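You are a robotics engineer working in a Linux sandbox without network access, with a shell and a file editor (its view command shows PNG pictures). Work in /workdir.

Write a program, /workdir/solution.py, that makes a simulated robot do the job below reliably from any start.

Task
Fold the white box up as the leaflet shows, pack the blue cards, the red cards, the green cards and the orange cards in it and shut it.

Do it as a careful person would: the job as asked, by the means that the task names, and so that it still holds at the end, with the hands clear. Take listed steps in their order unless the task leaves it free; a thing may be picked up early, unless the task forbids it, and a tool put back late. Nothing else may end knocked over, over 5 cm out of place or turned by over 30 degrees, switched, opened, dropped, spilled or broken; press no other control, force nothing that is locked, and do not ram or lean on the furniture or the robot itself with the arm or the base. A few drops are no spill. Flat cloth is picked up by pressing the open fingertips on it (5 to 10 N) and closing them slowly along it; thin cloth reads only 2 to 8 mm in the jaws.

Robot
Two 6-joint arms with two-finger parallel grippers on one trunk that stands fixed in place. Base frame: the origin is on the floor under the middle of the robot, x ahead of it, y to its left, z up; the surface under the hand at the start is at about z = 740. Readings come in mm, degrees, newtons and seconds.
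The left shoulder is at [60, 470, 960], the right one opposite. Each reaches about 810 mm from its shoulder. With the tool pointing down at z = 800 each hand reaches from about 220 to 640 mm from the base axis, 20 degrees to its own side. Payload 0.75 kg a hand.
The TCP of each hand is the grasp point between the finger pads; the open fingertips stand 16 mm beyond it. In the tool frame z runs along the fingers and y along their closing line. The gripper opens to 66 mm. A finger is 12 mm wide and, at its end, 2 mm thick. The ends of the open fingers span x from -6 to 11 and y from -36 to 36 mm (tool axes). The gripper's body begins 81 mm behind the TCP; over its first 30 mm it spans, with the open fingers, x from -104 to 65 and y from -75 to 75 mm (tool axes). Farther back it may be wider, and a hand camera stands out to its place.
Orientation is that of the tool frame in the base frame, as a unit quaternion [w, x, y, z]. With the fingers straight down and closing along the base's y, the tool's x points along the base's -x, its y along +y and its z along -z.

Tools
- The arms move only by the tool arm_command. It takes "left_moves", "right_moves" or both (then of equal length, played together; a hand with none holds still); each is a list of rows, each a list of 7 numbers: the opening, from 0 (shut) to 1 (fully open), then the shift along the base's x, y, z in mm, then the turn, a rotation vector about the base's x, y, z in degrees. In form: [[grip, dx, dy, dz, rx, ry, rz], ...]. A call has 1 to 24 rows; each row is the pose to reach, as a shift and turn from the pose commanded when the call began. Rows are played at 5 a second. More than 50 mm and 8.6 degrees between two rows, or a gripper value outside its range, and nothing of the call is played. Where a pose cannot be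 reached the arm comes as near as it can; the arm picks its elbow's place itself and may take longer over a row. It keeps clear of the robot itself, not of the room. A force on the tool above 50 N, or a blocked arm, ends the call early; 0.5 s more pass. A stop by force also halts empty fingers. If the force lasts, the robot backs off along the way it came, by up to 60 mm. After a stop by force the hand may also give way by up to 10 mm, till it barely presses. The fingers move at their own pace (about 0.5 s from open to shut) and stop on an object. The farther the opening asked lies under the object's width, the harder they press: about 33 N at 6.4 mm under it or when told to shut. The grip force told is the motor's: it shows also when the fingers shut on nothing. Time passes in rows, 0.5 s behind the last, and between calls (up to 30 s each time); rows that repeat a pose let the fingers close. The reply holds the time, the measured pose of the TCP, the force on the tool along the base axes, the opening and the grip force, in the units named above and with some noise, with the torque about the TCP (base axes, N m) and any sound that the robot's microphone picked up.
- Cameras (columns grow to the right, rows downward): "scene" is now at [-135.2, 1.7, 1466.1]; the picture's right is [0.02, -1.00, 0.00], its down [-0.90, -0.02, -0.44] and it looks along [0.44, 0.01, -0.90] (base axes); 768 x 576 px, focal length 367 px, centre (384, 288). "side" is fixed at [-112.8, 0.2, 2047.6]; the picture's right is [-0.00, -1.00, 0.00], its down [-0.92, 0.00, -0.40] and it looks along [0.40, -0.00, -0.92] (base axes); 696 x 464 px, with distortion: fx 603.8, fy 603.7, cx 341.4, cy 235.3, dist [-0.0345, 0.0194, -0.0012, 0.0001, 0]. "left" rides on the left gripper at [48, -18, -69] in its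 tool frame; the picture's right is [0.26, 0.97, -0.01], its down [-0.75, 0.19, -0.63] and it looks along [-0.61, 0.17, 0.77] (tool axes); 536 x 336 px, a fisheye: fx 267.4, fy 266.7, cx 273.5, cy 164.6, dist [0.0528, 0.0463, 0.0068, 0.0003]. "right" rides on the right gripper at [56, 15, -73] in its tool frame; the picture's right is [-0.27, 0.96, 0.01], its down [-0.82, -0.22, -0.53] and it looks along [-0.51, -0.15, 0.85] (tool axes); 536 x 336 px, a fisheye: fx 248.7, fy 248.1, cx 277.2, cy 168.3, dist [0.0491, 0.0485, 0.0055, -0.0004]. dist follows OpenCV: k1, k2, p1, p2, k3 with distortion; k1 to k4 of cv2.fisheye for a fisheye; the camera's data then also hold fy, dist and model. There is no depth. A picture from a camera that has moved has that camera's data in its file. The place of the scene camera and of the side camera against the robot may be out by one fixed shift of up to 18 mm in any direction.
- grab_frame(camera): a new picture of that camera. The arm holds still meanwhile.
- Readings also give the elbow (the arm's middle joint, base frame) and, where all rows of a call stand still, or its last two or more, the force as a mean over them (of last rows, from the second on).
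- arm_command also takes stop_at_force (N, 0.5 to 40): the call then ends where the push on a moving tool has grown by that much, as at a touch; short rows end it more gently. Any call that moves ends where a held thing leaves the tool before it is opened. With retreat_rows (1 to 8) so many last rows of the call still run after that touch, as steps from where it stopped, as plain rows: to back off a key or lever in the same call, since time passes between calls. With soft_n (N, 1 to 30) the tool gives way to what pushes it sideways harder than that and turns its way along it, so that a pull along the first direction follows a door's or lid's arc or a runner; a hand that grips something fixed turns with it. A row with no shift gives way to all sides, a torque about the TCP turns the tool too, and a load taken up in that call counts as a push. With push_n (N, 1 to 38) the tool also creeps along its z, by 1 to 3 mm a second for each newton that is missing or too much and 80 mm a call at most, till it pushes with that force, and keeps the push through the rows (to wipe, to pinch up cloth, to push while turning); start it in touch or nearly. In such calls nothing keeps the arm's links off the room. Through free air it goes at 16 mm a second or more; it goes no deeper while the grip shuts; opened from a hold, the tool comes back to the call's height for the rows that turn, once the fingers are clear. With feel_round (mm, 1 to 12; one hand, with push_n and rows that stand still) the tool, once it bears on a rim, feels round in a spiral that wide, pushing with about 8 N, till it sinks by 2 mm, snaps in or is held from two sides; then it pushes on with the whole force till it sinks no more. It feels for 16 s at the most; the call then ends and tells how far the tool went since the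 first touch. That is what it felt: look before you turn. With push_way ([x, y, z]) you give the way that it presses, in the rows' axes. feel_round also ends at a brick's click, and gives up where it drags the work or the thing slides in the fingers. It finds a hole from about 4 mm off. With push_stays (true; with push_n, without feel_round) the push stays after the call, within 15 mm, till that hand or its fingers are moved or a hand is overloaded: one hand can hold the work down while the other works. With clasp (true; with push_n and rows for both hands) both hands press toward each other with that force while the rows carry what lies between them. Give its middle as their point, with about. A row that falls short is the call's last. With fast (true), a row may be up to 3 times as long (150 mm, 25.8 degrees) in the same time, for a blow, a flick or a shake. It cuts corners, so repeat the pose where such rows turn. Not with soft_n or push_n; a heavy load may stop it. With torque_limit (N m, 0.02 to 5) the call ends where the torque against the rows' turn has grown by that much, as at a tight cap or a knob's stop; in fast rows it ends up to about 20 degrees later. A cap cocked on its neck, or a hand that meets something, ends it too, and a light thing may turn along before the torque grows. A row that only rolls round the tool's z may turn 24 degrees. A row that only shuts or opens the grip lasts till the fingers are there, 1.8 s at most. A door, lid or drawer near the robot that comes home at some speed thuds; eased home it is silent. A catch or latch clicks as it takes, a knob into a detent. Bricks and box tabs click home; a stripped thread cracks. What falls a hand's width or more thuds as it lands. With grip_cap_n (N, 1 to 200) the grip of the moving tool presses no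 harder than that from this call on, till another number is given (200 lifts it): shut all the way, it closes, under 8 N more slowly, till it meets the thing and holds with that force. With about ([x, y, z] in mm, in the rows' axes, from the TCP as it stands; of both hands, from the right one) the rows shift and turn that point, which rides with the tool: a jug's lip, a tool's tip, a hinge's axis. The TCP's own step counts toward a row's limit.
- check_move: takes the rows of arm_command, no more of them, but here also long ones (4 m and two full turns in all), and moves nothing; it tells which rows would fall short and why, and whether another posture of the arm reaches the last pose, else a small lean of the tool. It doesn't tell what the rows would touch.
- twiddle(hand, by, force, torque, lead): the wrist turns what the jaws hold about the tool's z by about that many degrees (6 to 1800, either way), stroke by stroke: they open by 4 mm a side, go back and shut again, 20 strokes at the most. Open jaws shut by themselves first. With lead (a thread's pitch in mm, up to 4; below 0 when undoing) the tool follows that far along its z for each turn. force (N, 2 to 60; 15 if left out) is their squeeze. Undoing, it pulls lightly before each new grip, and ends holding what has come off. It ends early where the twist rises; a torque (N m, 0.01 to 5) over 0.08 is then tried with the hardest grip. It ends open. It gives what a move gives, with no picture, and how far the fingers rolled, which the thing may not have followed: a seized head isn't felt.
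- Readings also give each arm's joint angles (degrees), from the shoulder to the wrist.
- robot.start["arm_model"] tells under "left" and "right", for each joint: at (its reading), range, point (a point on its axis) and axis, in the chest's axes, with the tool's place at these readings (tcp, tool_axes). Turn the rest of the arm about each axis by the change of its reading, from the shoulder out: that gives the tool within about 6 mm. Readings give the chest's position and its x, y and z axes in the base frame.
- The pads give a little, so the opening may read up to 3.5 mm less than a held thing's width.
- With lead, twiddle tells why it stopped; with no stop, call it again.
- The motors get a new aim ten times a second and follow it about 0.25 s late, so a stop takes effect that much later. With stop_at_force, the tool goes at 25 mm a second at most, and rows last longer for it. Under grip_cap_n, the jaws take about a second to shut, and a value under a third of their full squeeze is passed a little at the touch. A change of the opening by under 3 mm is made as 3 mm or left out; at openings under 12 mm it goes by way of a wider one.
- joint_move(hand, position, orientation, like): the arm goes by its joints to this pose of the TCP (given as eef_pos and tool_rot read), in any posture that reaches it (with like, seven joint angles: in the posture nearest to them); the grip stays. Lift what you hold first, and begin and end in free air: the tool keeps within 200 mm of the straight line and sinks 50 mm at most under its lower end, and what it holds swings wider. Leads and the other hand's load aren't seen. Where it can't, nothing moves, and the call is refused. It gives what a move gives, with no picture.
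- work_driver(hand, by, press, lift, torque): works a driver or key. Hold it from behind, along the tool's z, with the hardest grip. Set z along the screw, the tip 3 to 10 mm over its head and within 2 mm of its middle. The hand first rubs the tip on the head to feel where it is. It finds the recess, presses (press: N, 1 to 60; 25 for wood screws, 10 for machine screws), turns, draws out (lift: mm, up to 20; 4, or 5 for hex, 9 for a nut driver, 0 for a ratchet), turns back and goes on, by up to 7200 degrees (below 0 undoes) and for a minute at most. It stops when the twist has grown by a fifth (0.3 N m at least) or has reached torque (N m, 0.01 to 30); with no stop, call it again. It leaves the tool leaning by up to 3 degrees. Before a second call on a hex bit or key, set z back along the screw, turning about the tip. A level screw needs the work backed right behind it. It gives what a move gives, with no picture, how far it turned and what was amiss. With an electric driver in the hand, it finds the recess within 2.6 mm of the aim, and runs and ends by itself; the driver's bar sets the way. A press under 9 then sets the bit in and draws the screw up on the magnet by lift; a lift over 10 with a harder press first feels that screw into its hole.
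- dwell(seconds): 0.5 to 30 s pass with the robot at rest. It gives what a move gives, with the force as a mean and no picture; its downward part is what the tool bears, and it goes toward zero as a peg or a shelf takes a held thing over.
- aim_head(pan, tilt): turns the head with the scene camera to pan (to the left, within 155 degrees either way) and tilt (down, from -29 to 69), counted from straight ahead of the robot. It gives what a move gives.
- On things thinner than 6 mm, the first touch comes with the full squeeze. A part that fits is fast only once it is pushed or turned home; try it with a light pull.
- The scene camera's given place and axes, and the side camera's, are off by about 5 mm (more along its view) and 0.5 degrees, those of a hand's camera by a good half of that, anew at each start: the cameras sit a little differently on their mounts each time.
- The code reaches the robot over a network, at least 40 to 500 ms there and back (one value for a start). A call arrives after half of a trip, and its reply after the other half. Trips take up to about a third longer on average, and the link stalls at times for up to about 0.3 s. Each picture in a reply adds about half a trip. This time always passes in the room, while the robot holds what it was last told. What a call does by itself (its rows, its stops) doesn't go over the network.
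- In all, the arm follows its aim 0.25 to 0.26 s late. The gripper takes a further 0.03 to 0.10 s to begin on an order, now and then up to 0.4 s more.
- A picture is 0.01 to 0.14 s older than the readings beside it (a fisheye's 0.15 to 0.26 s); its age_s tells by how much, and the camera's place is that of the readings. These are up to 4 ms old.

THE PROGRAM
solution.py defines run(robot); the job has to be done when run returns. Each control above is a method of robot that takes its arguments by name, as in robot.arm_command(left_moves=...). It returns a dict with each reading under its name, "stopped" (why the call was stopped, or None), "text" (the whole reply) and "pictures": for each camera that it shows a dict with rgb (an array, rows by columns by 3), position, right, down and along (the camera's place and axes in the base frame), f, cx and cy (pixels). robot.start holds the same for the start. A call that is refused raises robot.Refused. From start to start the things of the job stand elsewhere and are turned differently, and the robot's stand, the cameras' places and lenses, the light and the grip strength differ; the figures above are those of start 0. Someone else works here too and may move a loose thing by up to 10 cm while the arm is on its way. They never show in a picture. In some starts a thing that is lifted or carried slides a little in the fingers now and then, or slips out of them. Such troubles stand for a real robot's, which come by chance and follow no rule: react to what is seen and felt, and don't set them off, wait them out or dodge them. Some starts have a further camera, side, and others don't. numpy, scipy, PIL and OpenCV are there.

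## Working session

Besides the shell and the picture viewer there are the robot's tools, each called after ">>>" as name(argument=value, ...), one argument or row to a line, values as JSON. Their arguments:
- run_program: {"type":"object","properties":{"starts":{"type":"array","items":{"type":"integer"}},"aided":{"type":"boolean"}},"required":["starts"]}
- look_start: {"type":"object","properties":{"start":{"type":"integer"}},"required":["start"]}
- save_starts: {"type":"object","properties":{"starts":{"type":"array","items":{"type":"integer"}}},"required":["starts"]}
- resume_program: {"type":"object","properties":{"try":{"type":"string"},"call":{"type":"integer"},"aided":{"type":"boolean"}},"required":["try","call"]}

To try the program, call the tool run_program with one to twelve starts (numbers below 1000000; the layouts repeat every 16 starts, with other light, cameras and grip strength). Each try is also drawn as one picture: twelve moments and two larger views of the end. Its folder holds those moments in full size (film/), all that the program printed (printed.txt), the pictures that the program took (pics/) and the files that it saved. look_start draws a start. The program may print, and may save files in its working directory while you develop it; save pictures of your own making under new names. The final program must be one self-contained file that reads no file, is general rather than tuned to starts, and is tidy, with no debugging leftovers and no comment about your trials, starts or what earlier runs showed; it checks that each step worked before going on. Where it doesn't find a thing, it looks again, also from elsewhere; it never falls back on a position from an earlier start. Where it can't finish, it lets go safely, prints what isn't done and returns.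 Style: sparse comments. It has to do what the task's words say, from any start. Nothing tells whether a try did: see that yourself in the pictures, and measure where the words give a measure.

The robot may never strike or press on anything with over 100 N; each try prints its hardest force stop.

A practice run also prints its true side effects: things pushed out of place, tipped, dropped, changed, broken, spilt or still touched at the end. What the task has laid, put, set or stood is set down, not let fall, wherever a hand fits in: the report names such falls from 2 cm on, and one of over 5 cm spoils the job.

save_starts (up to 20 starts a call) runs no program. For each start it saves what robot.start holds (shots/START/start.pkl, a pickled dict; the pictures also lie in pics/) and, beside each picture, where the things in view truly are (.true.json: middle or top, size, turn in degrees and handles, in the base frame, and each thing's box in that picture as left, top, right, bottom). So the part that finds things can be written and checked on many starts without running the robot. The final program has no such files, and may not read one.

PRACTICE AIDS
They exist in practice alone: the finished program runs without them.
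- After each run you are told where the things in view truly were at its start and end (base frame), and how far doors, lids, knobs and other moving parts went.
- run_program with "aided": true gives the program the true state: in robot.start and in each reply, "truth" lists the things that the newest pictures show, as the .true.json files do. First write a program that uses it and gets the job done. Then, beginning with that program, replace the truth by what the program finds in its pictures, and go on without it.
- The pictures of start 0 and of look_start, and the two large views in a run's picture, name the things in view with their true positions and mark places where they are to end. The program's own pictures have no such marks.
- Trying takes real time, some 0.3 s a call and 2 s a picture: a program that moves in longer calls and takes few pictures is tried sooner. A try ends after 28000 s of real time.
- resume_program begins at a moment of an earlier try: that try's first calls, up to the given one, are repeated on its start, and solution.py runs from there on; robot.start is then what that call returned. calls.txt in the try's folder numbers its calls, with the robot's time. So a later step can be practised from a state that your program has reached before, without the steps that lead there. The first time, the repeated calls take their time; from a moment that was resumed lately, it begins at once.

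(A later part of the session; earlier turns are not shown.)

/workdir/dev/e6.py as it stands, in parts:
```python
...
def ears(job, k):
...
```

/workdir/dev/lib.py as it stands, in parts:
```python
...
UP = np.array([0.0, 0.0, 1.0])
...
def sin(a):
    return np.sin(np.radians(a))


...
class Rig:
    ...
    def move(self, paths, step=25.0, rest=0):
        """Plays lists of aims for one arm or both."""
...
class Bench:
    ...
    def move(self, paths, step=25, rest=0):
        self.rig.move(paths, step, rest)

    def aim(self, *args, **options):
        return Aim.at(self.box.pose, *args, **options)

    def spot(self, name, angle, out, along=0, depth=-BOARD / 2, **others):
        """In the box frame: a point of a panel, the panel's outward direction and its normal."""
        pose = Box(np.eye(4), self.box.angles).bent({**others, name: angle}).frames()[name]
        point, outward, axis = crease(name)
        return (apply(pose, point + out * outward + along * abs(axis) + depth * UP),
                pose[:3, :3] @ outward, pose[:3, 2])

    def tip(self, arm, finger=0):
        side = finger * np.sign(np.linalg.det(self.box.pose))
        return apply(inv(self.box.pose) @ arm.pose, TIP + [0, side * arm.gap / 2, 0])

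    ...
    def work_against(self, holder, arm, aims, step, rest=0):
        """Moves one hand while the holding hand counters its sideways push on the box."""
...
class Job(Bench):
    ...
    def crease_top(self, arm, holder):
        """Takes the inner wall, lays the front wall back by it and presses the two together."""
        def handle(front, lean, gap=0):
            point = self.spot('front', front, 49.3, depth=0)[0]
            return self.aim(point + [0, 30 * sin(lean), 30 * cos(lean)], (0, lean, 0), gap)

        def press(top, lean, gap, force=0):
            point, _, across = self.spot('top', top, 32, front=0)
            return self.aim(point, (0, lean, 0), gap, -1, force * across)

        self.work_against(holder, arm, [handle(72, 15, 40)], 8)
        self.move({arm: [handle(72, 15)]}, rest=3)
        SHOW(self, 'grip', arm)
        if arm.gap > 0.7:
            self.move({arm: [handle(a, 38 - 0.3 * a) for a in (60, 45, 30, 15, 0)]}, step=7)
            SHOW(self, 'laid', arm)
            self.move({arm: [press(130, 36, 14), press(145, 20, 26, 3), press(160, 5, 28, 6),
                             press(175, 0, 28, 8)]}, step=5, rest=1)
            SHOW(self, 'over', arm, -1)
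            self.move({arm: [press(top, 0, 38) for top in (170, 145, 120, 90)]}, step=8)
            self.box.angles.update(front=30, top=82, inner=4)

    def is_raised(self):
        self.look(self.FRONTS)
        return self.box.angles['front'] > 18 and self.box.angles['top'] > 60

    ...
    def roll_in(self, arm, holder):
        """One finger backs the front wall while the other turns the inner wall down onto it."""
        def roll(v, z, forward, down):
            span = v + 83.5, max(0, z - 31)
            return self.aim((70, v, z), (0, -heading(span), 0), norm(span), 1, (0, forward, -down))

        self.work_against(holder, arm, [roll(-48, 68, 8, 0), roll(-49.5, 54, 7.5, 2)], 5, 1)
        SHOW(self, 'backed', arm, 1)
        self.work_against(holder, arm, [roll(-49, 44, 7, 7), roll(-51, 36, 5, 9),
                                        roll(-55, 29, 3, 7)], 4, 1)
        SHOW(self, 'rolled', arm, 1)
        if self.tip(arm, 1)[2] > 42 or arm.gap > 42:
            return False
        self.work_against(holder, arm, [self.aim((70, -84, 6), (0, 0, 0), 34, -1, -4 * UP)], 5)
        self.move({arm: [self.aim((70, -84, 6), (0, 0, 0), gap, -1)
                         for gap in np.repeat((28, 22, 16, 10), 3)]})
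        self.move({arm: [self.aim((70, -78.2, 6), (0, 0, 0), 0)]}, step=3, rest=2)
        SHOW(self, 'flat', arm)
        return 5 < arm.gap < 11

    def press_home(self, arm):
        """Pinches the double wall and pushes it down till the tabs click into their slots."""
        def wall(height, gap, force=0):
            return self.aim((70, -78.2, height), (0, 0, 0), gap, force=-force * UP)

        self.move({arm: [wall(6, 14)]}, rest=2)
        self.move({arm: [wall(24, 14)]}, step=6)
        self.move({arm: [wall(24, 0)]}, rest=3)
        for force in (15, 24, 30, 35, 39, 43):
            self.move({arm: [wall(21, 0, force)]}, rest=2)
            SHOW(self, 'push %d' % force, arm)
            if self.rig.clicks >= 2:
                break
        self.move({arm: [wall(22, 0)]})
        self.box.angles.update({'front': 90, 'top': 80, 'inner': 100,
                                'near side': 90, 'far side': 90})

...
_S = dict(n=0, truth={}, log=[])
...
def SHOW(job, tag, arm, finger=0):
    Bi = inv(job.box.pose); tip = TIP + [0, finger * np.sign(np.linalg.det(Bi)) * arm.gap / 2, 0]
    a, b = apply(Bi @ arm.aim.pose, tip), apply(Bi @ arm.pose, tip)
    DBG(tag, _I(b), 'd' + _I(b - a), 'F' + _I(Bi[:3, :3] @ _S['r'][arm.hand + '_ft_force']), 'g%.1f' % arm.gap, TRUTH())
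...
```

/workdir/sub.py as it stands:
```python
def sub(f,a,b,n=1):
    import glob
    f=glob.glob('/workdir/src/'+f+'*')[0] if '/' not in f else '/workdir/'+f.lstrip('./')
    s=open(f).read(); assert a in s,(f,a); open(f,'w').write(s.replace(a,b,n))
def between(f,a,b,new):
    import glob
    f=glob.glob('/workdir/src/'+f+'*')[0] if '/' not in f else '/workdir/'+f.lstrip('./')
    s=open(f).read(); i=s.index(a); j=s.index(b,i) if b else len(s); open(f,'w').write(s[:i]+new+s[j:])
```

```bash
cd /workdir && cat dry; cat build; ls dev runs | head -120; cat dev/hook.py
```

```text
#!/usr/bin/env python3
# kinematic dry run of the dev build: prints calls with tight reach/limits/clearance
import sys,os,pickle,inspect,numpy as np
os.chdir('/tmp'); G={'__name__':'sol'}; exec(compile(open('/workdir/solution.py').read(),'solution.py','exec'),G); globals().update({k:v for k,v in G.items() if k[:2]!='__'})
from scipy.spatial import cKDTree
def boxpts(x,y,z):
    g=np.array(np.meshgrid(*[np.linspace(a,b,2+int(abs(b-a)/14)) for a,b in (x,y,z)])).reshape(3,-1).T
    return g[((g==g.min(0))|(g==g.max(0))).any(1)]
BODY=np.vstack([boxpts((-30,50),(-68,68),(-111,-81)),boxpts((-35,35),(-36,36),(-235,-111)),boxpts((-104,-30),(-25,25),(-135,-75))])
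def cloud(arm,pose,gap):
    f=[[3.2+sx*(5+.21*d),s*(gap/2+t*(2+.45*d)),16-d] for d in range(0,81,10) for s in(1,-1) for sx in(1,-1) for t in(0,1)]
    c=np.array([52,-17*arm.side,-71])+boxpts((-13,13),(-13,13),(-13,13))
    return apply(pose,np.vstack([f,c,BODY]))
NF=72
class R0: start=pickle.load(open('/workdir/shots/0/start.pkl','rb'))
job=Job(R0); rig=job.rig; M=int(os.environ.get('MIRROR',1)); job.box=Box(frame((430,-60*M,742),np.diag([1,M,1.])))
job.lid_arm,job.front_arm=[rig.arms[h] for h in HANDS[::M]]; job.table_edge=(0,float(os.environ.get('EDGE',250)))
rec={h:[] for h in HANDS}; order=Arm.order
def o2(s,aim):
    p=order(s,aim); rec[s.hand].append((aim,p,s.q)); return p
Arm.order=o2
class Fake:
    t=0;n=0;Refused=KeyError
    def arm_command(s,**kw):
        n=max(map(len,rec.values())); s.t+=n*.2+.8; s.n+=1; w=dict(reach=0,lim=999,trunk=999,hands=999,low=999,j5=999,row=0)
        for h in HANDS:
            if h+'_moves' in kw:
                m=np.diff(np.array([[0]*7]+kw[h+'_moves']),axis=0); w['row']=max(w['row'],norm(m[:,1:4],axis=1).max())
        for k in range(n):
            C=[]
            for h,a in rig.arms.items():
                aim,p,q=rec[h][k] if rec[h] else (a.aim,a.command,a.q); C.append((cloud(a,aim.pose,aim.gap),cloud(a,p,aim.gap)))
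                if not rec[h]: continue
                w['reach']=max(w['reach'],*[norm(apply(x,[0,0,-200])-a.points[1]) for x in(p,aim.pose)])
                w['lim']=min(w['lim'],(q-a.limits[:,0])[[0,1,3,4,5]].min(),(a.limits[:,1]-q).min()); w['j5hi']=max(w.get('j5hi',0),q[4]); w['j5']=min(w['j5'],q[4])
                w['trunk']=min(w['trunk'],*[np.maximum(c[:,0]-187,c[:,2]-860).min() for c in C[-1]]); w['low']=min(w['low'],C[-1][0][NF:,2].min()-job.box.pose[2,3])
            w['hands']=min(w['hands'],*[cKDTree(C[0][j]).query(C[1][j])[0].min() for j in(0,1)])
        bad={k:int(v) for k,v in w.items() if {'reach':v>578,'lim':v<8,'trunk':v<10,'hands':v<18,'low':v<30,'j5':v<15,'j5hi':v>118,'row':v>47}[k]}
        if bad or len(sys.argv)>1: print(s.n,[h[0] for h in HANDS if rec[h]],STEP[0],'>'.join('%s:%d'%(f.function,f.lineno-f.frame.f_code.co_firstlineno) for f in inspect.stack()[4:-5][::-1]),bad)
        for r in rec.values(): r.clear()
        return dict(stopped=None,text='')
    def __getattr__(s,n): return lambda **k:dict(stopped=None,text='')
rig.robot=Fake()
def take(r):
    for a in rig.arms.values(): a.measured=a.q-a.offset; a.gap=a.aim.gap or (54 if any(f.function=='carry_pack' for f in inspect.stack(0)) else 8)
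    return r
rig.take=take
for k in 'DBG SHOW CKPT PIC KEEP CHEAT'.split(): G[k]=lambda *a,**k:None
G['DRY']=True; G['ERR']=G['PERR']=lambda *a:''; STEP=['']
G['expect']=lambda c,m:(None if c or 'reach' not in m else print('!!',m))
def look(s,*c): A=s.front_arm,s.lid_arm; s.withdraw(*A); s.move({a:[s.post(a,0),s.post(a)] for a in A})
def fp(s):
    s.park()
    if not s.packs: s.packs={c:Pack(frame((x,y,742),rot(UP*a)),1) for c,(x,y,a) in zip(HUES,eval(os.environ.get('PACKS','(296,-354,15),(373,264,-36),(515,-391,20),(445,348,-11)')))}
ins=Job.insist
def insist(s,w,act,chk,*a,**k): STEP[0]=SLUG(w); ins(s,w,act,chk and (lambda *a:(chk(*a),True)[1]),*a,**k)
Job.is_packed=lambda s,c:s.park(); Job.look=look; Job.confirm=Job.locate=lambda s:None; Job.find_packs=fp; Job.inspect=lambda *a:True; Job.insist=insist; job.park(); RESUME=('finding',)
if 'dry_patch' in G: G['dry_patch'](job)
main(job,RESUME[0]); print('dry ok: %d moves, %d s'%(rig.robot.n,rig.robot.t))
#!/usr/bin/env python3
# ./build            -> final solution.py (debug lines stripped)
# ./build e3 [RUN:ckpt] -> dev build with dev/hook.py and dev/e3.py (main(job, resumed)); prints try/call to resume
import sys,glob,re,zlib,base64,pickle,os
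os.chdir('/workdir')
src=''.join(open(f).read() for f in sorted(glob.glob('src/*.py')))
open('dev/lib.py','w').write(src+open('dev/hook.py').read().replace("open('log.txt', 'w')","__import__('sys').stdout"))
if len(sys.argv)==1:
    src=''.join(l for l in src.splitlines(True) if not re.match(r'\s*(DBG|SHOW|CKPT|PIC|KEEP)\(',l))
else:
    res=None
    if len(sys.argv)>2:
        r,c=sys.argv[2].split(':'); d=sorted(glob.glob(f'runs/{r}' if '_' in r else f'runs/{r}_*'))[-1]; b=open(f'{d}/ck_{c}.pkl','rb').read()
        res=(c,base64.b64encode(zlib.compress(b)).decode()); print('resume',d,'call',pickle.loads(b)[0])
    src+=open('dev/hook.py').read()+'RESUME = %r\n'%(res,)+'UNTIL = %r\nTRIES = %s\n'%(os.environ.get('UNTIL'),os.environ.get('TRIES',3))+open('dev/prim.py').read()+open(f'dev/{sys.argv[1]}.py').read()
compile(src,'solution.py','exec')
open('solution.py','w').write(src)
dev:
all.py
avg.npy
cam.py
e1.py
e10.py
e11.py
e12.py
e13.py
e14.py
e15.py
e16.py
e17.py
e18.py
e19.py
e2.py
e20.py
e21.py
e22.py
e23.py
e3.py
e4.py
e5.py
e6.py
e7.py
e8.py
e9.py
err.py
err2.py
exp_base.py
fing.py
fits.pkl
fitsag.py
flat.py
hook.py
kin.py
lib.py
prim.py
t1.py
t2.py
t20.py
t21.py
t22.py
t23.py
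t24.py
t25.py
t26.py
t3.py
t4.py
t5.py
t6.py
t7.py
t8.py
t9.py

runs:
002_start0
003_start0
004_start0
004_start12
004_start3
006_start0
007_start0
008_start0
009_start0
010_start0
011_start0
012_start0
013_start0
014_start0
015_start0
016_start0
017_start0
018_start0
019_start0
020_start0
021_start0
022_start0
023_start0
024_start0
025_start0
026_start0
027_start0
028_start0
029_start0
030_start0
031_start0
032_start0
033_start0
034_start0
035_start0
036_start0
037_start0
038_start0
039_start0
040_start1
040_start11
040_start16
040_start4
041_start1
041_start11
041_start16
041_start4
042_start1
042_start11
042_start13
042_start16
042_start2
042_start4
043_start4
044_start4
045_start1
046_start1
047_start1
048_start11
048_start13
048_start16
048_start2
048_start3
048_start5


import pickle, base64, zlib, traceback
np.set_printoptions(precision=1, suppress=True, linewidth=220)
_LOG = open('log.txt', 'w')
_S = dict(n=0, truth={}, log=[])
def DBG(*a):
    print(_S['n'], *[round(float(x), 1) if isinstance(x, (float, np.floating)) else x for x in a], file=_LOG, flush=True)
_SHORT = lambda n: n.replace('white box ', '').replace('right ', 'R').replace('left ', 'L').replace('front ear', 'fe').replace('back ear', 'be').replace('lid wing', 'wing').replace(' wall', '').replace('wall ', '').replace('lid flap', 'flap')
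def TRUTH():
    t = _S['truth']
    if 'white box' not in t: return ''
    b = t['white box']
    now = np.r_[b['centre'], b['yaw'], b['tilt']]; moved = abs(now - _LAST.get('@', 0)).max() > 1.5
    if moved: _LAST['@'] = now
    return '| ' + (_I(now) + ' ') * int(moved) + ' '.join('%s=%.0f' % (_SHORT(k), v['now']) for k, v in sorted(t.items()) if 'now' in v and _changed(k, v['now']))
def SHOW(job, tag, arm, finger=0):
    Bi = inv(job.box.pose); tip = TIP + [0, finger * np.sign(np.linalg.det(Bi)) * arm.gap / 2, 0]
    a, b = apply(Bi @ arm.aim.pose, tip), apply(Bi @ arm.pose, tip)
    DBG(tag, _I(b), 'd' + _I(b - a), 'F' + _I(Bi[:3, :3] @ _S['r'][arm.hand + '_ft_force']), 'g%.1f' % arm.gap, TRUTH())
class _Spy:
    def __init__(s, robot): s._r = robot; s.Refused = robot.Refused; s.start = robot.start; s._see(robot.start)
    def _see(s, r):
        if 'truth' in r: _S['truth'].update({x['name']: x for x in r['truth']})
        if 'left_eef_pos' in r: _S['r'] = r
    def __getattr__(s, name):
        f = getattr(s._r, name)
        def g(**kw):
            r = f(**kw); _S['n'] += 1; s._see(r)
            for p in r['pictures'].values(): p['n'] = _S['n']
            _S['log'].append((_S['n'], name, kw, r))
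            ex = [l[:260] for l in r['text'].split('\n') if not l.startswith(('left_', 'right_', 'chest', 'head pan', 'time:', 'left joints', 'right joints', 'taken', 'every row', 'stops so far', 'stopped in'))]
            if ex or r['stopped']: DBG('  !!', (r['stopped'] or '')[:90], ex)
            return r
        return g
_KEEP = []
def KEEP(tag, **kw): _KEEP.append((_S['n'], tag, pickle.loads(pickle.dumps(_pack({**kw, 'truth': _S['truth']}, {})))))
def _pack(o, memo):
    if type(o).__name__ in globals() and type(o) is globals()[type(o).__name__] and hasattr(o, '__dict__'):
        if isinstance(o, _Spy): return ('@spy',)
        if isinstance(o, View): return ('@view', o.data.get('n'), o.pose, o.pivot, o.doubt)
        if id(o) in memo: return ('@ref', id(o))
        memo[id(o)] = 1
        return ('@obj', id(o), type(o).__name__, _pack(o.__dict__, memo))
    if isinstance(o, dict): return {k: _pack(v, memo) for k, v in o.items()}
    if isinstance(o, list): return [_pack(v, memo) for v in o]
    return o
def _unpack(o, memo):
    if isinstance(o, tuple) and o and isinstance(o[0], str) and o[0][0] == '@':
        if o[0] == '@spy': return memo['spy']
        if o[0] == '@ref': return memo[o[1]]
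        if o[0] == '@view':
            if 'pics' not in memo: return None
            v = View(memo['pics'][o[1]]); v.pose, v.pivot, v.doubt = o[2:]; return v
        x = memo[o[1]] = object.__new__(globals()[o[2]]); x.__dict__.update(_unpack(o[3], memo)); return x
    if isinstance(o, dict): return {k: _unpack(v, memo) for k, v in o.items()}
    if isinstance(o, list): return [_unpack(v, memo) for v in o]
    return o
def SLUG(n): return n.replace('folding the ', '').replace('packing the ', '').replace(' cards', '').split(' the ')[0].replace(' ', '')
def CKPT(job, name):
    name = SLUG(name)
    DBG('== CKPT', name, 't=%d' % _S['r']['time'], TRUTH())
    pickle.dump((_S['n'], _pack(job, {})), open('ck_%s.pkl' % name, 'wb'))
def PIC(job, *cams):
    for c in cams: KEEP('pic', view=job.rig.view(c if isinstance(c, str) else c.hand), box=job.box)
    pass
Aim.twist = 0
def run(robot):
    spy = _Spy(robot)
    try:
        if RESUME:
            _S['n'], st = pickle.loads(zlib.decompress(base64.b64decode(RESUME[1])))
            job = _unpack(st, {'spy': spy})
        else: job = Job(spy)
        main(job, RESUME and RESUME[0])
    except Exception:
        DBG(' '.join(l.strip() for l in traceback.format_exc().split('\n') if '^^' not in l).replace('File "solution.py",', '')[-500:]); print('EXC')
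    finally:
        pickle.dump((_S['log'], _KEEP), open('log.pkl', 'wb'))
_TN = {'far side': 'right side', 'near side': 'left side', 'front': 'front wall', 'top': 'wall top', 'inner': 'inner wall', 'back': 'back wall', 'lid': 'lid', 'flap': 'lid flap', 'far wing': 'right lid wing', 'near wing': 'left lid wing',
       'far front ear': 'right front ear', 'near front ear': 'left front ear', 'far back ear': 'right back ear', 'near back ear': 'left back ear'}
def TANG(job):
    sw = (lambda n: n) if np.linalg.det(job.box.pose) > 0 else (lambda n: n.replace('right', '#').replace('left', 'right').replace('#', 'left'))
    return {k: _S['truth']['white box ' + sw(v)] for k, v in _TN.items() if 'white box ' + sw(v) in _S['truth']}
def TPOSE(job):
    t = _S['truth']['white box']
    return frame([*t['centre'][:2], 0], rot(UP * wrap(t['yaw'], 180)))
def CHEAT(job, cam='scene'):
    PIC(job, cam); now = TPOSE(job)
    if not hasattr(job, '_t0'): job._t0 = inv(now) @ job.box.pose
    job.box = Box(now @ job._t0, {**job.box.angles, **{k: v['now'] for k, v in TANG(job).items()}})
_LAST = {}
def _changed(k, v):
    if abs(_LAST.get(k, 0) - v) < 1.5: return False
    _LAST[k] = v; return True
def _I(v): return '(' + ' '.join('%d' % round(x) for x in v) + ')'
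def ERR(job):
    if 'white box' not in _S['truth']: return ' '.join('%s=%d' % (''.join(w[0] for w in k.split()) if ' ' in k else k, v) for k, v in job.box.angles.items() if _changed('v' + k, v / 3))
    T = TPOSE(job); d = np.r_[job.box.pose[:2, 3] - T[:2, 3], 0]
    if not hasattr(job, '_d0'): job._d0 = d
    bad = ['%s%+d' % (''.join(w[0] for w in k.split()) if ' ' in k else k, job.box.angles[k] - v['now']) for k, v in TANG(job).items() if abs(job.box.angles[k] - v['now']) > 6]
    return 'err %.1f %.1f y%.1f ' % (*(d - job._d0)[:2], wrap(heading(job.box.pose[:, 0]) - heading(T[:, 0]))) + ' '.join(bad) + TRUTH()
def PERR(job, c, p):
    t = _S['truth'].get(c + ' cards')
    if not t: return '%s%s s%.1f' % (c[0], _I([*p.place[:2], heading(p.pose[:, 0])]), p.score)
    size = sorted(t['size']); yaw = t['yaw'] + 90 * (t['size'][1] > t['size'][0])
    return '%s%s s%.1f' % (c[0], _I([*(p.place - job._d0 - t['centre'])[:2], wrap(heading(p.pose[:, 0]) - yaw, 180), p.size[1] - size[1]]), p.score)
```

```bash
cd /workdir && cat sub.py && python3 - <<'E'
from sub import *
sub('e_',"point = self.spot('front', front, 49.3, depth=0)[0]\n            return self.aim(point + [0, 30 * sin(lean)","point = self.spot('front', front, 49.3, 40, 0)[0]\n            return self.aim(point + [0, 30 * sin(lean)")
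sub('e_',"self.spot('top', top, 32, front=0)","self.spot('top', top, 32, 40, front=0)")
E
./build all && ./dry | grep -v pry: ; MIRROR=-1 EDGE=330 ./dry | grep -v pry: | grep raising
```

```text
def sub(f,a,b,n=1):
    import glob
    f=glob.glob('/workdir/src/'+f+'*')[0] if '/' not in f else '/workdir/'+f.lstrip('./')
    s=open(f).read(); assert a in s,(f,a); open(f,'w').write(s.replace(a,b,n))
def between(f,a,b,new):
    import glob
    f=glob.glob('/workdir/src/'+f+'*')[0] if '/' not in f else '/workdir/'+f.lstrip('./')
    s=open(f).read(); i=s.index(a); j=s.index(b,i) if b else len(s); open(f,'w').write(s[:i]+new+s[j:])
207 ['r'] nearwing fold_flap:18>hold:5 {'lim': 7}
217 ['r'] nearwing fold_flap:28>withdraw:3 {'lim': 7}
DONE
dry ok: 314 moves, 847 s
```

```bash
cd /workdir && sed -n 1,140p src/b_vision.py
```

```text
# ----------------------------------------------------------------- the box

def blank_panels():
    """name: (parent, point on the crease, outward direction, outline of the flat panel)"""
    def both(half):
        return half + [(-u, v) for u, v in half[::-1]]

    panels = {
        'floor': (None, (0, 0), (0, 0), both([(106.5, -81.5), (106.5, 81.5)])),
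        'front': ('floor', (0, -81.5), (0, -1), both([(108, -130.8), (108, -81.5)])),
        'top': ('front', (0, -130.8), (0, -1), both([(103.5, -137.5), (103.5, -130.8)])),
        'inner': ('top', (0, -137.5), (0, -1), both([
            (41.3, -183), (44, -186.1), (74.5, -186.1), (77.3, -183), (101.5, -183),
            (103.5, -137.5)])),
        'back': ('floor', (0, 81.5), (0, 1), both([(106.8, 81.5), (106.8, 130.6)])),
        'lid': ('back', (0, 130.6), (0, 1), both([(102, 130.6), (102, 283.5)])),
        'flap': ('lid', (0, 283.5), (0, 1), both([(97.6, 283.5), (85.1, 324.5)])),
    }
    pairs = {
        'side': ('floor', (106.5, 0), (1, 0),
                 [(106.5, -78.3), (155.7, -78.3), (155.7, 78.3), (106.5, 78.3)]),
        'front ear': ('side', (132, -78.3), (0, -1),
                      [(110, -78.3), (110, -137), (143.5, -137), (153.6, -117), (153.6, -78.3)]),
        'back ear': ('side', (132, 78.3), (0, 1),
                     [(153.8, 78.3), (153.8, 113), (143.8, 133), (110, 133), (110, 78.3)]),
        'wing': ('lid', (102, 207), (1, 0),
                 [(102, 134.4), (111.4, 137), (119.6, 142.2), (127.9, 151.2), (136.1, 164),
                  (143.9, 179.7), (143.9, 260.5), (102, 277.5)]),
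    }
    for end, s in ENDS.items():
        for name, (parent, point, outward, outline) in pairs.items():
            panels[f'{end} {name}'] = (
                f'{end} side' if parent == 'side' else parent, (s * point[0], point[1]),
                (s * outward[0], outward[1]), [(s * u, v) for u, v in outline][::s])
    return panels


ENDS = {'far': 1, 'near': -1}
BOARD = 3.0
PANELS = blank_panels()
NAMES = list(PANELS)
SLOTS = [[(u, -72.2), (u + 37, -72.2), (u + 37, -77), (u, -77)] for u in (-77, 40)]
MAP_ORIGIN = np.array([-170.0, -200.0])


def panel_maps():
    maps = np.zeros((len(NAMES), 1080, 680), np.uint8)
    for image, name in zip(maps, NAMES):
        cv2.fillPoly(image, [np.int32(np.round((PANELS[name][3] - MAP_ORIGIN) * 2))], 1)
    return maps


def edge_samples(spacing=4.0):
    rows = []
    outlines = [(k, PANELS[name][3], 0) for k, name in enumerate(NAMES)]
    for k, outline, slot in outlines + [(0, outline, 1) for outline in SLOTS]:
        corners = np.array(outline, float)
        for a, b in zip(corners, np.roll(corners, -1, 0)):
            length = norm(b - a)
            if length > 4.5:
                count, along = max(1, int((length - 3) / spacing)), unit(b - a)
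                for s in (np.arange(count) - (count - 1) / 2) * spacing:
                    rows.append((k, slot, *((a + b) / 2 + s * along), 0, along[1], -along[0], 0))
    rows = np.array(rows)
    return rows[:, 0].astype(int), rows[:, 1] > 0, rows[:, 2:5], rows[:, 5:]


def carries(hinge, name):
    return name is not None and (name == hinge or carries(hinge, PANELS[name][0]))


PANEL_MAPS = panel_maps()
EDGE_PANEL, EDGE_OF_SLOT, EDGE_POINT, EDGE_NORMAL = edge_samples()
EDGE_IS_CUT = ~PANEL_MAPS.any(0)[tuple(
    np.int32((EDGE_POINT[:, :2] + EDGE_NORMAL[:, :2] * 1.2 - MAP_ORIGIN) * 2 + 0.5).T[::-1])]
CARRIED = {hinge: np.array([carries(hinge, name) for name in NAMES]) for hinge in NAMES}


def crease(name):
    """A point on a panel's crease, its outward direction and its axis, on the flat blank."""
    _, point, outward, _ = PANELS[name]
    outward = np.array([*outward, 0.0])
    return np.array([*point, BOARD / 2]), outward, np.cross(outward, UP)


class Box:
    def __init__(self, pose, angles=None):
        self.pose = pose
        self.angles = dict(angles or dict.fromkeys(NAMES[1:], 0.0))

    def bent(self, angles):
        return Box(self.pose, {**self.angles, **angles})

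    def frames(self):
        """For each panel, the map from the flat blank to the room."""
        out = {'floor': self.pose}
        for name in NAMES[1:]:
            point, _, axis = crease(name)
            fold = nudge(np.r_[0, 0, 0, axis * self.angles[name]], point)
            out[name] = out[PANELS[name][0]] @ fold
        return out

    def corners(self):
        return [apply(pose, [(*p, BOARD / 2) for p in PANELS[name][3]])
                for name, pose in self.frames().items()]


# ------------------------------------------------------------------ seeing

class View:
    """A picture with its camera's pose, and how far that pose may be out."""

    def __init__(self, picture):
        self.data = picture
        self.pose = frame(picture['position'],
                          squared_up([picture[k] for k in ('right', 'down', 'along')]))
        self.pivot = self.pose[:3, 3]
        self.doubt = (0.3, 0.02)
        self.rgb = rgb = np.asarray(picture['rgb'], np.float32)
        paleness = np.log((2 * rgb[..., 2] + 10) / (rgb[..., 0] + rgb[..., 1] + 10))
        self.white = np.percentile(rgb[..., 2], 97)
        dark = np.float32(rgb.max(2) < 0.38 * np.percentile(rgb.max(2), 97))
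        hands = cv2.morphologyEx(dark, cv2.MORPH_OPEN, np.ones((5, 5)))
        self.layers = np.dstack([rgb[..., 2], paleness, hands])

    def pixels(self, points):
        d = self.data
        x, y, z = np.moveaxis((points - self.pose[:3, 3]) @ self.pose[:3, :3], -1, 0)
        k = d.get('dist')
        if d.get('model') == 'fisheye':
            r = np.hypot(x, y) + 1e-9
            t = np.arctan2(r, z)
            scale = t * np.polyval([*k[::-1], 1], t * t) / r
            a, b = x * scale, y * scale
        else:
            a, b = x / np.maximum(z, 1), y / np.maximum(z, 1)
            if k is not None:
                r = a * a + b * b
```

```bash
cd /workdir && UNTIL=locking TRIES=1 ./build all 048_start2:farbackear
```

```text
resume runs/048_start2 call 168
```

>>> resume_program(
  try="048_start2",
  call=168,
  aided=true,
)

```text
start 2: the program ran to its end; ended at 545 s after 81 calls; force stops 0; side effects: none; picture: runs/049_start2/film.png
truly, at the start (base frame, mm): white box middle [397.0, -72.0, 749.0], turned 14.0 degrees; blue cards middle [385.0, -375.0, 757.0], turned 126.0 degrees; white box inside top [397.0, -70.0, 750.0], turned 14.0 degrees; red cards middle [650.0, -230.0, 757.0], turned 118.0 degrees; green cards middle [271.0, 359.0, 757.0], turned -46.0 degrees; orange cards middle [431.0, 387.0, 757.0], turned -110.0 degrees; white box left side middle [270.0, -104.0, 749.0], turned to 0.0 degrees (shut 90.0, open 0.0); white box left front ear middle [296.0, -208.0, 749.0], turned to -0.0 degrees (shut 90.0, open 0.0); white box front wall middle [423.0, -175.0, 749.0], turned to -0.0 degrees (shut 90.0, open 0.0); white box wall top middle [430.0, -202.0, 749.0], turned to -0.0 degrees (shut 90.0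, open 0.0); white box inner wall middle [437.0, -229.0, 749.0], turned to -0.0 degrees (shut 90.0, open 0.0); white box left back ear middle [244.0, -2.0, 749.0], turned to 0.0 degrees (shut 90.0, open 0.0); white box back wall middle [371.0, 31.0, 749.0], turned to -0.0 degrees (shut 90.0, open 0.0); white box right side middle [524.0, -40.0, 749.0], turned to 0.0 degrees (shut 90.0, open 0.0); white box right front ear middle [550.0, -144.0, 749.0], turned to -0.0 degrees (shut 90.0, open 0.0); white box left lid wing middle [228.0, 102.0, 749.0], turned to 0.0 degrees (shut 90.0, open 0.0)
truly, at the end (base frame, mm): white box middle [412.0, -131.0, 749.0], turned 1.0 degrees; blue cards middle [385.0, -375.0, 757.0], turned 126.0 degrees; white box inside top [412.0, -130.0, 750.0], turned 1.0 degrees; red cards middle [650.0, -230.0, 757.0], turned 118.0 degrees; green cards middle [271.0, 359.0, 757.0], turned -46.0 degrees; orange cards middle [431.0, 387.0, 757.0], turned -110.0 degrees; white box wall top middle [415.0, -243.0, 789.0], turned to 72.9 degrees (shut 90.0, open 0.0); white box inner wall middle [414.0, -220.0, 802.0], turned to 31.7 degrees (shut 90.0, open 0.0); white box lid flap middle [406.0, 172.0, 749.0], turned to -0.0 degrees (shut 90.0, open 0.0); white box front wall middle [415.0, -229.0, 768.0], turned to 49.2 degrees (shut 90.0, open 0.0); white box right front ear middle [498.0, -209.0, 780.0], turned to 87.7 degrees (shut 90.0, open 0.0); white box left front ear middle [329.0, -212.0, 780.0], turned to 89.7 degrees (shut 90.0, open 0.0); white box lid middle [408.0, 76.0, 749.0], turned to -0.0 degrees (shut 90.0, open 0.0); white box right lid wing middle [529.0, 82.0, 749.0], turned to 0.2 degrees (shut 90.0, open 0.0); white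 box left lid wing middle [287.0, 76.0, 749.0], turned to 0.8 degrees (shut 90.0, open 0.0); white box right side middle [525.0, -129.0, 773.0], turned to 75.9 degrees (shut 90.0, open 0.0)
truly, parts that move: white box left side turns from 90 (shut) to 0 (open) degrees: 0 at the start, 0 to 136.8 on the way, 74.5 at the end; white box left front ear turns from 90 (shut) to 0 (open) degrees: -0 at the start, -3.9 to 172 on the way, 89.7 at the end; white box front wall turns from 90 (shut) to 0 (open) degrees: -0 at the start, -0 to 91.5 on the way, 49.2 at the end; white box wall top turns from 90 (shut) to 0 (open) degrees: -0 at the start, -0 to 157.6 on the way, 72.9 at the end; white box inner wall turns from 90 (shut) to 0 (open) degrees: -0 at the start, -0 to 67.1 on the way, 31.7 at the end; white box left back ear turns from 90 (shut) to 0 (open) degrees: 0 at the start, -11.8 to 172 on the way, 79.8 at the end; white box back wall turns from 90 (shut) to 0 (open) degrees: -0 at the start, -0 to 0.4 on the way, 0 at the end; white box right side turns from 90 (shut) to 0 (open) degrees: 0 at the start, 0 to 134.7 on the way, 75.9 at the end
EXC
```

```bash
cd /workdir && ./lg
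```

```text
## runs/049_start2 02:49
170 packs b(-4 5 -1 -3) s1.8 r(-2 5 2 -3) s1.6 g(3 -4 1 -3) s1.6 o(2 -1 0 1) s1.5
185 look [94, 56, 77] err -0.0 0.1 y-0.1 | (419 -121 749 1 0) Lbe=92 Lfe=92 Lside=71 Rbe=92 Rfe=92 Rside=67
190 side (-111 26 5) d(-5 1 0) F(1 -5 30) g1.8 | (414 -124 749 1 0) Lbe=80 Lside=90
191 located err -0.4 0.6 y-0.3 nbe+15| 
194 under (3 -181 5) d(3 -2 0) F(2 -4 -5) g64.9 | (407 -129 763 1 6) front=2 Lside=84
196 lifted (0 -156 55) d(0 3 1) F(1 -2 -6) g64.7 | (407 -127 752 1 2) front=32 inner=8 Lside=91 top=9
198 broken (1 -58 78) d(1 -1 -1) F(-7 -10 3) g64.9 | (407 -127 749 1 0) front=91 inner=13 Lfe=112 Rfe=103 top=31
199 broken (1 -57 78) d(1 -1 -2) F(-4 -9 2) g65.1 | Lfe=115 Lside=89
200 broken (0 -51 77) d(0 5 -2) F(-4 -11 2) g65.1 | Rfe=107 top=39
202 grip (41 -90 80) d(1 -1 2) F(-6 -5 2) g2.0 | front=74 inner=5 Lfe=92 Rfe=92 top=25
203 laid (42 -112 39) d(2 0 14) F(-9 -7 14) g1.8 | front=15 inner=10 Rfe=94 top=104
204 over (40 -102 12) d(0 -3 7) F(1 -1 11) g27.1 | front=6 Lfe=117 Rfe=107 Rside=70 top=158
217 look [85, 39, 59] err -0.2 -0.0 y-0.2 nbe+15| (413 -128 749 1 0) front=19 inner=2 Lfe=92 Lside=71 Rfe=92 Rside=66 top=83
217 == CKPT raising t=470 | 
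222 side (-111 25 5) d(-5 0 0) F(-4 3 29) g1.8 | (408 -130 749 1 0) Lside=90
223 located err -0.9 0.7 y-0.5 nbe+15| 
226 side (115 -72 25) d(1 -2 4) F(11 -1 0) g64.2 | front=43 Rside=90
227 corner (74 -82 39) d(1 7 7) F(-4 -12 5) g64.7 | front=91 Lfe=93 top=82
228 swung (72 -79 38) d(1 4 6) F(-4 -7 5) g64.5 | (409 -128 749 2 0) Lside=88 Rside=88
229 backed (71 -43 59) d(1 7 6) F(1 -5 -1) g40.7 | Rfe=94 top=80
230   !! stopped in row 8 (right hand): the held thing left the tool; the commanded pose is now the []
233 rolled (71 -50 34) d(1 6 5) F(-4 -2 10) g27.1 | inner=32 Lfe=91 Lside=90 Rfe=92 Rside=91 top=99
236 flat (70 -68 10) d(0 10 4) F(2 5 -1) g22.7 | front=89 inner=67 Lfe=90 Rfe=90 top=94
249 look [82, 41, 64] err 1.6 -0.2 y-0.2 top+9 inner+23 nbe+15| (412 -131 749 1 0) front=49 inner=32 Lside=74 Rfe=88 Rside=76 top=73
249 AGAIN locking the inner wall
249 Traceback (most recent call last):  line 1767, in run main(job, RESUME and RESUME[0])  line 1807, in main job.insist(*s, tries=TRIES)  line 1305, in insist raise Unfinished(what) <run_path>.Unfinished: locking the inner wall 
```

```bash
cd /workdir && R=047 ./lg; R=046 ./lg | tail -20; R=028 ./lg | tail -20; cat tr
```

```text
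## runs/047_start1 02:49
229 side (-112 24 6) d(-6 -1 1) F(-3 4 27) g1.8 | (418 -124 746 0 0) front=28 inner=4 Lbe=83 Lfe=91 Lside=90 Rbe=92 Rfe=92 Rside=62 top=82
230 located err -0.4 0.9 y-0.6 nbe+12| 
232 side (114 -72 24) d(0 -1 3) F(10 -1 -1) g62.3 | front=45 Rside=91
233 corner (76 -80 39) d(2 8 7) F(-2 -12 3) g62.3 | (421 -122 746 2 0) front=91
234 swung (70 -76 37) d(-1 8 5) F(-6 -6 5) g66.0 | Rside=88 top=80
235 backed (65 -40 57) d(-5 9 3) F(1 -4 -2) g41.8 | (421 -119 746 4 0) front=89 Rfe=95
236   !! stopped in row 8 (right hand): the held thing left the tool; the commanded pose is now the []
239 rolled (68 -51 29) d(-2 5 0) F(-4 -2 7) g26.8 | (424 -122 746 1 0) inner=42 Lfe=90 Rfe=91 Rside=90 top=98
241   !! stopped in row 9 (right hand): the held thing left the tool; the commanded pose is now the []
245   !!  ['heard: click, click']
246 flat (69 -76 6) d(-1 2 0) F(1 3 -1) g8.1 | inner=98 Rfe=90 top=82
250 push 15 (68 -77 22) d(-2 1 1) F(-7 -3 16) g8.4 | inner=96 top=85
264 look [88, 83, 70] err 0.1 1.2 y-0.7 inner-37 nbe+12| (422 -125 746 0 0) inner=94
264 == CKPT locking t=539 | 
213 grip (2 -129 31) d(2 1 1) F(7 6 0) g1.8 | inner=2 Lfe=92 Rfe=92 top=88
214 carried (2 -82 71) d(2 -6 0) F(-8 -12 1) g2.0 | (424 -119 748 1 2) back=2 front=62 inner=0 top=66
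215 back (0 -103 51) d(0 2 0) F(8 8 -4) g2.0 | (423 -120 746 1 0) back=0 front=34 inner=4 top=89
224 look [92, 70, 73] err -0.8 1.7 y-1.0 | front=28 top=82
224 == CKPT raising t=461 | 
229 side (-112 23 6) d(-6 -2 1) F(-5 8 27) g1.8 | (419 -125 746 0 0) Lbe=82 Lside=90
230 located err -1.2 1.1 y-0.6 nbe+12| 
233 side (119 -73 30) d(5 -5 5) F(12 -1 0) g62.0 | front=42 Rside=84
234 corner (76 -87 38) d(2 2 4) F(-4 -9 3) g62.3 | (421 -119 746 3 0) front=77 Rside=92
235 swung (71 -77 39) d(1 6 4) F(-5 -5 1) g62.5 | front=82 Rfe=101 Rside=80 top=75
236 backed (60 -48 67) d(15 -7 9) F(13 -2 0) g56.8 | (415 -125 750 0 2) front=65 Lside=92 Rside=83 top=95
237 rolled (59 -44 45) d(21 -2 14) F(5 -3 12) g55.4 | (414 -127 746 -1 0) front=70 inner=22 Lfe=103 Rfe=112 Rside=90 top=88
250 look [35, 41, 68] err -1.7 1.2 y-1.1 nfe+6 nbe+12| (345 -189 746 32 0) back=4 front=42 inner=9 Lfe=87 Lside=69 Rfe=92 Rside=66 top=83
250 AGAIN locking the inner wall
252 packs b(8 -2 -1 -2) s1.6 r(-5 3 1 -2) s1.6 g(0 -2 2 -2) s1.4 o(-8 3 0 -2) s1.3
252 TROUBLE locking the inner wall a place is out of reach of the left arm | back=-0
254 TROUBLE locking the inner wall refused: row 1 steps farther than a row can; nothing moved | 
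261 look [24, 41, 71] err -1.9 1.9 y-0.9 nfe+6 nbe+12| 
261 AGAIN locking the inner wall
261 Traceback (most recent call last):  line 1740, in run main(job, RESUME and RESUME[0])  line 1780, in main job.insist(*s, tries=TRIES)  line 1295, in insist raise Unfinished(what) <run_path>.Unfinished: locking the inner wall 
## runs/028_start0 02:49
217 up r aim [ 24. -78.  30.] got [ 26.3 -77.8  22.7] F [ 0.  0. -4.] g 14.4 0N | T [414, -85, 742] y-4 t0 front=90 inner=109 Lbe=84 Lfe=90 Lside=90 Rbe=92 Rside=88 top=70
218 shut r aim [ 24. -78.  30.] got [ 26.4 -78.1  23.5] F [-1.  0.  1.] g 8.4 23N | T [414, -86, 742] y-4 t0 
219 8 r aim [ 24. -78.  28.] got [ 26.3 -78.2  23.1] F [-4. -3.  6.] g 8.4 23N | T [414, -86, 742] y-4 t0 
220 16 r aim [ 24. -78.  26.] got [ 26.5 -78.2  22.9] F [-8. -5. 23.] g 8.4 23N | T [414, -86, 742] y-4 t0 top=71
221 22 r aim [ 24. -78.  23.] got [ 26.9 -78.2  21.7] F [-4. -3. 30.] g 8.4 23N | T [414, -86, 742] y-4 t0 inner=101 top=79
222   !! None ['heard: click, click']
222 28 r aim [ 24. -78.  20.] got [ 27.1 -77.8  21. ] F [-6. -5. 36.] g 8.4 23N | T [414, -86, 742] y-4 t0 
224 open r aim [ 24. -78.  22.] got [ 28.2 -76.9  19.9] F [1. 1. 0.] g 40.5 0N | T [415, -86, 742] y-4 t0 
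228 == CKPT front t=346 | T [423, -101, 742] y-3 t0 front=90 inner=100 Lbe=84 Lfe=90 Lside=90 Rbe=92 Rside=89 top=79
#!/usr/bin/env python3
# ./tr RUN_start ckpt a b : both tips in that checkpoint's box frame for calls a..b
import sys; sys.path.insert(0,'/workdir/dev')
from t7 import *
d=sorted(glob.glob(f'runs/{sys.argv[1]}'))[0]
L,K=pickle.load(open(d+'/log.pkl','rb'))
n,st=pickle.load(open(d+f'/ck_{sys.argv[2]}.pkl','rb')); job=lib._unpack(st,{'spy':None})
Bi=inv(job.box.pose)
for n,name,kw,r in L:
    if int(sys.argv[3])<=n<=int(sys.argv[4]) and name!='grab_frame':
        s=''
        for a in (job.front_arm,job.lid_arm):
            a.read(r); s+=' %s%s g%.0f F%s'%(a.hand[0].upper() if a.hand+'_moves' in kw else a.hand[0],lib._I(apply(Bi@a.pose,TIP)),a.gap,lib._I(Bi[:3,:3]@r[a.hand+'_ft_force']))
        lib._S['truth'].update({x['name']:x for x in r.get('truth',[])})
        print(n,s,lib.TRUTH())
```

```bash
cd /workdir && ./tr 049_start2 raising 229 238; ./tr 047_start1 locking 235 247
```

```text
229  R(65 -61 48) g41 F(1 -5 -1) L(-111 24 5) g3 F(0 9 25) | (410 -127 749 3 0) front=91 inner=2 Lbe=80 Lfe=93 Lside=88 Rbe=92 Rfe=94 Rside=88 top=80
230  R(64 -64 34) g27 F(-1 -1 4) L(-111 24 5) g2 F(-3 5 2) | inner=31 Lside=90 Rside=91 top=99
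231  r(64 -64 34) g27 F(-1 1 4) l(-111 24 5) g2 F(-4 9 2) | Rfe=92
232  r(64 -64 34) g28 F(-4 -3 4) l(-110 24 5) g2 F(-5 10 3) | 
233  R(65 -65 33) g27 F(-4 -2 10) L(-109 24 4) g2 F(0 3 28) | Lfe=91
234  R(66 -62 11) g34 F(-2 0 6) L(-109 24 4) g2 F(1 -3 28) | inner=49
235  R(64 -69 10) g23 F(7 8 -3) l(-110 24 5) g2 F(1 -8 26) | (410 -129 749 2 0) front=89 inner=66 Lfe=90 Rfe=90 top=94
236  R(64 -70 10) g23 F(2 5 -1) l(-109 24 5) g2 F(2 -7 27) | 
237  R(66 -75 10) g66 F(5 5 -1) L(-109 24 4) g2 F(3 -9 28) | inner=46 top=96
238  R(65 -81 101) g66 F(0 0 -4) l(-110 23 4) g2 F(3 -9 27) | (408 -132 749 1 0) front=50 inner=32 Rfe=88 Rside=80 top=74
235  R(61 -56 45) g42 F(1 -4 -2) L(-110 24 6) g3 F(2 3 25) | (421 -119 746 4 0) front=89 inner=4 Lbe=83 Lfe=92 Lside=89 Rbe=92 Rfe=95 Rside=87 top=80
236  R(61 -59 30) g30 F(5 4 3) L(-109 25 5) g3 F(1 -1 3) | front=90 inner=34 Rfe=93 Rside=92 top=98
237  r(64 -64 31) g22 F(2 -2 0) l(-106 26 6) g2 F(-5 9 2) | (424 -121 746 2 0) inner=48
238  r(64 -64 31) g28 F(-7 -4 2) l(-105 27 5) g2 F(-5 8 2) | inner=38
239  R(64 -64 29) g27 F(-4 -2 7) L(-105 27 5) g2 F(7 -12 20) | inner=42 Lfe=90
240  R(65 -61 7) g34 F(-5 0 5) L(-106 28 5) g2 F(3 -8 21) | inner=51 Rfe=91
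241  R(65 -71 6) g15 F(4 3 1) l(-106 28 5) g2 F(-2 4 1) | (423 -122 746 0 0) inner=101 Rfe=90 Rside=88 top=72
242  r(64 -72 6) g15 F(-2 -2 1) l(-107 28 5) g2 F(2 -6 -2) | 
243  r(65 -72 6) g15 F(3 3 -3) l(-107 28 5) g2 F(0 -1 -1) | 
244  R(64 -73 7) g15 F(-5 -2 -1) L(-107 28 5) g2 F(-1 -1 24) | 
245  R(65 -76 6) g10 F(6 5 -3) l(-106 28 5) g2 F(1 -2 25) | inner=98 top=82
246  R(65 -76 6) g8 F(1 3 -1) l(-106 28 5) g2 F(1 -3 24) | 
247  R(65 -76 6) g14 F(0 0 -2) l(-106 28 5) g2 F(-1 -1 25) | inner=96
```

```bash
cd /workdir && cat dev/all.py && python3 - <<'E'
from sub import *
between('e_',"        self.work_against(holder, arm, [self.aim((70, -84, 6), (0, 0, 0), 34","    def press_home",'''        return self.flatten(arm, holder)

    def flatten(self, arm, holder):
        """Squeezes the foot of the inner wall along the floor till it stands against the ears."""
        def foot(gap, lean=0, force=0):
            return self.aim((70, -83, 4), (0, lean, 0), gap, -1, -force * UP)

        for force in (6, 10, 14, 18):
            self.work_against(holder, arm, [foot(36, 0, force)], 5)
            SHOW(self, 'low', arm, 1)
            if self.tip(arm, 1)[2] < 5.5:
                break
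        for gap in range(27, 2, -4):
            self.move({arm: [foot(gap)]}, rest=2)
            SHOW(self, 'sq %d %.0fN' % (gap, _S['r'][arm.hand + '_finger_force']), arm, 1)
        self.move({arm: [self.aim((70, -78.2, 6), (0, 0, 0), 0)]}, step=3, rest=2)
        SHOW(self, 'flat', arm)
        return 5 < arm.gap < 11

''')
sub('e_',"self.box.angles['front'] > 18 and self.box.angles['top'] > 60","self.box.angles['front'] > 10 and self.box.angles['top'] > 60")
sub('e_',"update(front=30, top=82, inner=4)","update(front=20, top=82, inner=4)")
E
UNTIL=locking TRIES=1 ./build all 049_start2:raising
```

```text
def main(job, resumed):
    steps = job.steps(); names = [SLUG(s[0]) for s in steps]
    for s in steps[names.index(resumed) + 1 if resumed else 0:]:
        job.insist(*s, tries=TRIES)
        if SLUG(s[0]) == UNTIL: return
    job.park(); DBG('DONE'); print('DONE')
resume runs/049_start2 call 217
```

>>> resume_program(
  try="049_start2",
  call=217,
  aided=true,
)

```text
start 2: the program ran to its end; ended at 565 s after 49 calls; force stops 0; side effects: none; picture: runs/050_start2/film.png
truly, at the start (base frame, mm): white box middle [397.0, -72.0, 749.0], turned 14.0 degrees; blue cards middle [385.0, -375.0, 757.0], turned 126.0 degrees; white box inside top [397.0, -70.0, 750.0], turned 14.0 degrees; red cards middle [650.0, -230.0, 757.0], turned 118.0 degrees; green cards middle [271.0, 359.0, 757.0], turned -46.0 degrees; orange cards middle [431.0, 387.0, 757.0], turned -110.0 degrees; white box left side middle [270.0, -104.0, 749.0], turned to 0.0 degrees (shut 90.0, open 0.0); white box left front ear middle [296.0, -208.0, 749.0], turned to -0.0 degrees (shut 90.0, open 0.0); white box front wall middle [423.0, -175.0,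 749.0], turned to -0.0 degrees (shut 90.0, open 0.0); white box wall top middle [430.0, -202.0, 749.0], turned to -0.0 degrees (shut 90.0, open 0.0); white box inner wall middle [437.0, -229.0, 749.0], turned to -0.0 degrees (shut 90.0, open 0.0); white box left back ear middle [244.0, -2.0, 749.0], turned to 0.0 degrees (shut 90.0, open 0.0); white box back wall middle [371.0, 31.0, 749.0], turned to -0.0 degrees (shut 90.0, open 0.0); white box right side middle [524.0, -40.0, 749.0], turned to 0.0 degrees (shut 90.0, open 0.0); white box right front ear middle [550.0, -144.0, 749.0], turned to -0.0 degrees (shut 90.0, open 0.0); white box left lid wing middle [228.0, 102.0, 749.0], turned to 0.0 degrees (shut 90.0, open 0.0)
truly, at the end (base frame, mm): white box middle [408.0, -127.0, 749.0], turned 1.0 degrees; blue cards middle [385.0, -375.0, 757.0], turned 126.0 degrees; white box inside top [408.0, -125.0, 750.0], turned 1.0 degrees; red cards middle [650.0, -230.0, 757.0], turned 118.0 degrees; green cards middle [271.0, 359.0, 757.0], turned -46.0 degrees; orange cards middle [431.0, 387.0, 757.0], turned -110.0 degrees; white box lid flap middle [401.0, 177.0, 749.0], turned to 0.0 degrees (shut 90.0, open 0.0); white box wall top middle [410.0, -205.0, 798.0], turned to 86.0 degrees (shut 90.0, open 0.0); white box front wall middle [410.0, -209.0, 774.0], turned to 89.4 degrees (shut 90.0, open 0.0); white box inner wall middle [410.0, -201.0, 774.0], turned to 93.1 degrees (shut 90.0, open 0.0); white box left front ear middle [333.0, -207.0, 773.0], turned to 89.6 degrees (shut 90.0, open 0.0); white box right front ear middle [488.0, -203.0, 774.0], turned to 89.6 degrees (shut 90.0, open 0.0); white box lid middle [403.0, 81.0, 749.0], turned to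 -0.0 degrees (shut 90.0, open 0.0); white box right lid wing middle [524.0, 86.0, 749.0], turned to 0.2 degrees (shut 90.0, open 0.0); white box left lid wing middle [283.0, 81.0, 749.0], turned to 0.4 degrees (shut 90.0, open 0.0); white box left side middle [302.0, -129.0, 774.0], turned to 90.1 degrees (shut 90.0, open 0.0)
truly, parts that move: white box left side turns from 90 (shut) to 0 (open) degrees: 0 at the start, 0 to 90.9 on the way, 90.1 at the end; white box left front ear turns from 90 (shut) to 0 (open) degrees: -0 at the start, -0 to 116.8 on the way, 89.6 at the end; white box front wall turns from 90 (shut) to 0 (open) degrees: -0 at the start, -0 to 91.5 on the way, 89.4 at the end; white box wall top turns from 90 (shut) to 0 (open) degrees: -0 at the start, -0 to 157.6 on the way, 86 at the end; white box inner wall turns from 90 (shut) to 0 (open) degrees: -0 at the start, -0 to 101.2 on the way, 93.1 at the end; white box left back ear turns from 90 (shut) to 0 (open) degrees: 0 at the start, 0 to 92.3 on the way, 79.8 at the end; white box back wall turns from 90 (shut) to 0 (open) degrees: -0 at the start, -0.2 to 0.4 on the way, 0 at the end; white box right side turns from 90 (shut) to 0 (open) degrees: 0 at the start, 0 to 91 on the way, 89 at the end
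```

```bash
cd /workdir && ./lg
```

```text
## runs/050_start2 02:55
222 side (-112 25 5) d(-6 0 0) F(-2 1 29) g1.8 | (407 -129 749 1 0) front=19 inner=2 Lbe=80 Lfe=92 Lside=90 Rbe=92 Rfe=92 Rside=66 top=83
223 located err -0.3 0.6 y-0.3 nbe+15| 
226 side (115 -72 25) d(1 -1 4) F(10 -2 0) g64.2 | front=43 Rside=91
227 corner (74 -82 39) d(1 7 8) F(-4 -12 6) g64.7 | (409 -128 749 2 0) front=91 Lfe=93
228 swung (72 -79 39) d(1 4 6) F(-5 -6 5) g64.5 | Lside=88 Rside=88 top=81
229 backed (70 -42 59) d(0 7 5) F(1 -4 -2) g41.8 | (409 -126 749 3 0) Rfe=94
230   !! stopped in row 8 (right hand): the held thing left the tool; the commanded pose is now the []
233 rolled (71 -50 33) d(1 6 4) F(-2 -1 10) g26.8 | (411 -125 749 3 0) inner=33 Lfe=91 Lside=90 Rfe=91 Rside=91 top=99
234 low (69 -42 3) d(-1 4 -1) F(-5 -2 5) g37.2 | inner=51
235 sq 27 10N (68 -50 3) d(-2 5 -1) F(7 7 -4) g28.4 | (410 -127 749 2 0) inner=59 Rfe=90
236 sq 23 16N (68 -54 3) d(-2 5 -1) F(6 6 -4) g25.3 | front=89 inner=68 top=93
237 sq 19 7N (68 -59 3) d(-2 5 -1) F(6 5 -4) g20.2 | inner=87 top=80
238   !! stopped in row 3 (right hand): the held thing left the tool; the commanded pose is now the []
241 sq 15 5N (68 -66 3) d(-2 2 -1) F(7 5 -4) g15.2 | inner=101 Rside=89 top=72
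242   !! stopped in row 3 (right hand): the held thing left the tool; the commanded pose is now the ['heard: click, click']
245 sq 11 0N (68 -72 3) d(-2 0 -1) F(2 2 -3) g11.4 | (412 -129 749 1 0) inner=96 top=83
246 sq 7 20N (68 -73 3) d(-2 2 -1) F(4 3 0) g8.6 | top=84
247 sq 3 20N (68 -73 3) d(-2 4 -1) F(7 6 0) g8.6 | 
248 flat (68 -78 3) d(-2 1 -3) F(-1 0 0) g8.6 | 
252 push 15 (70 -77 24) d(0 1 3) F(-5 -3 19) g8.4 | 
266 look [86, 66, 71] err 0.1 0.7 y-0.3 inner-37 nbe+15| (408 -127 749 1 0) inner=93 top=86
266 == CKPT locking t=565 | 
```

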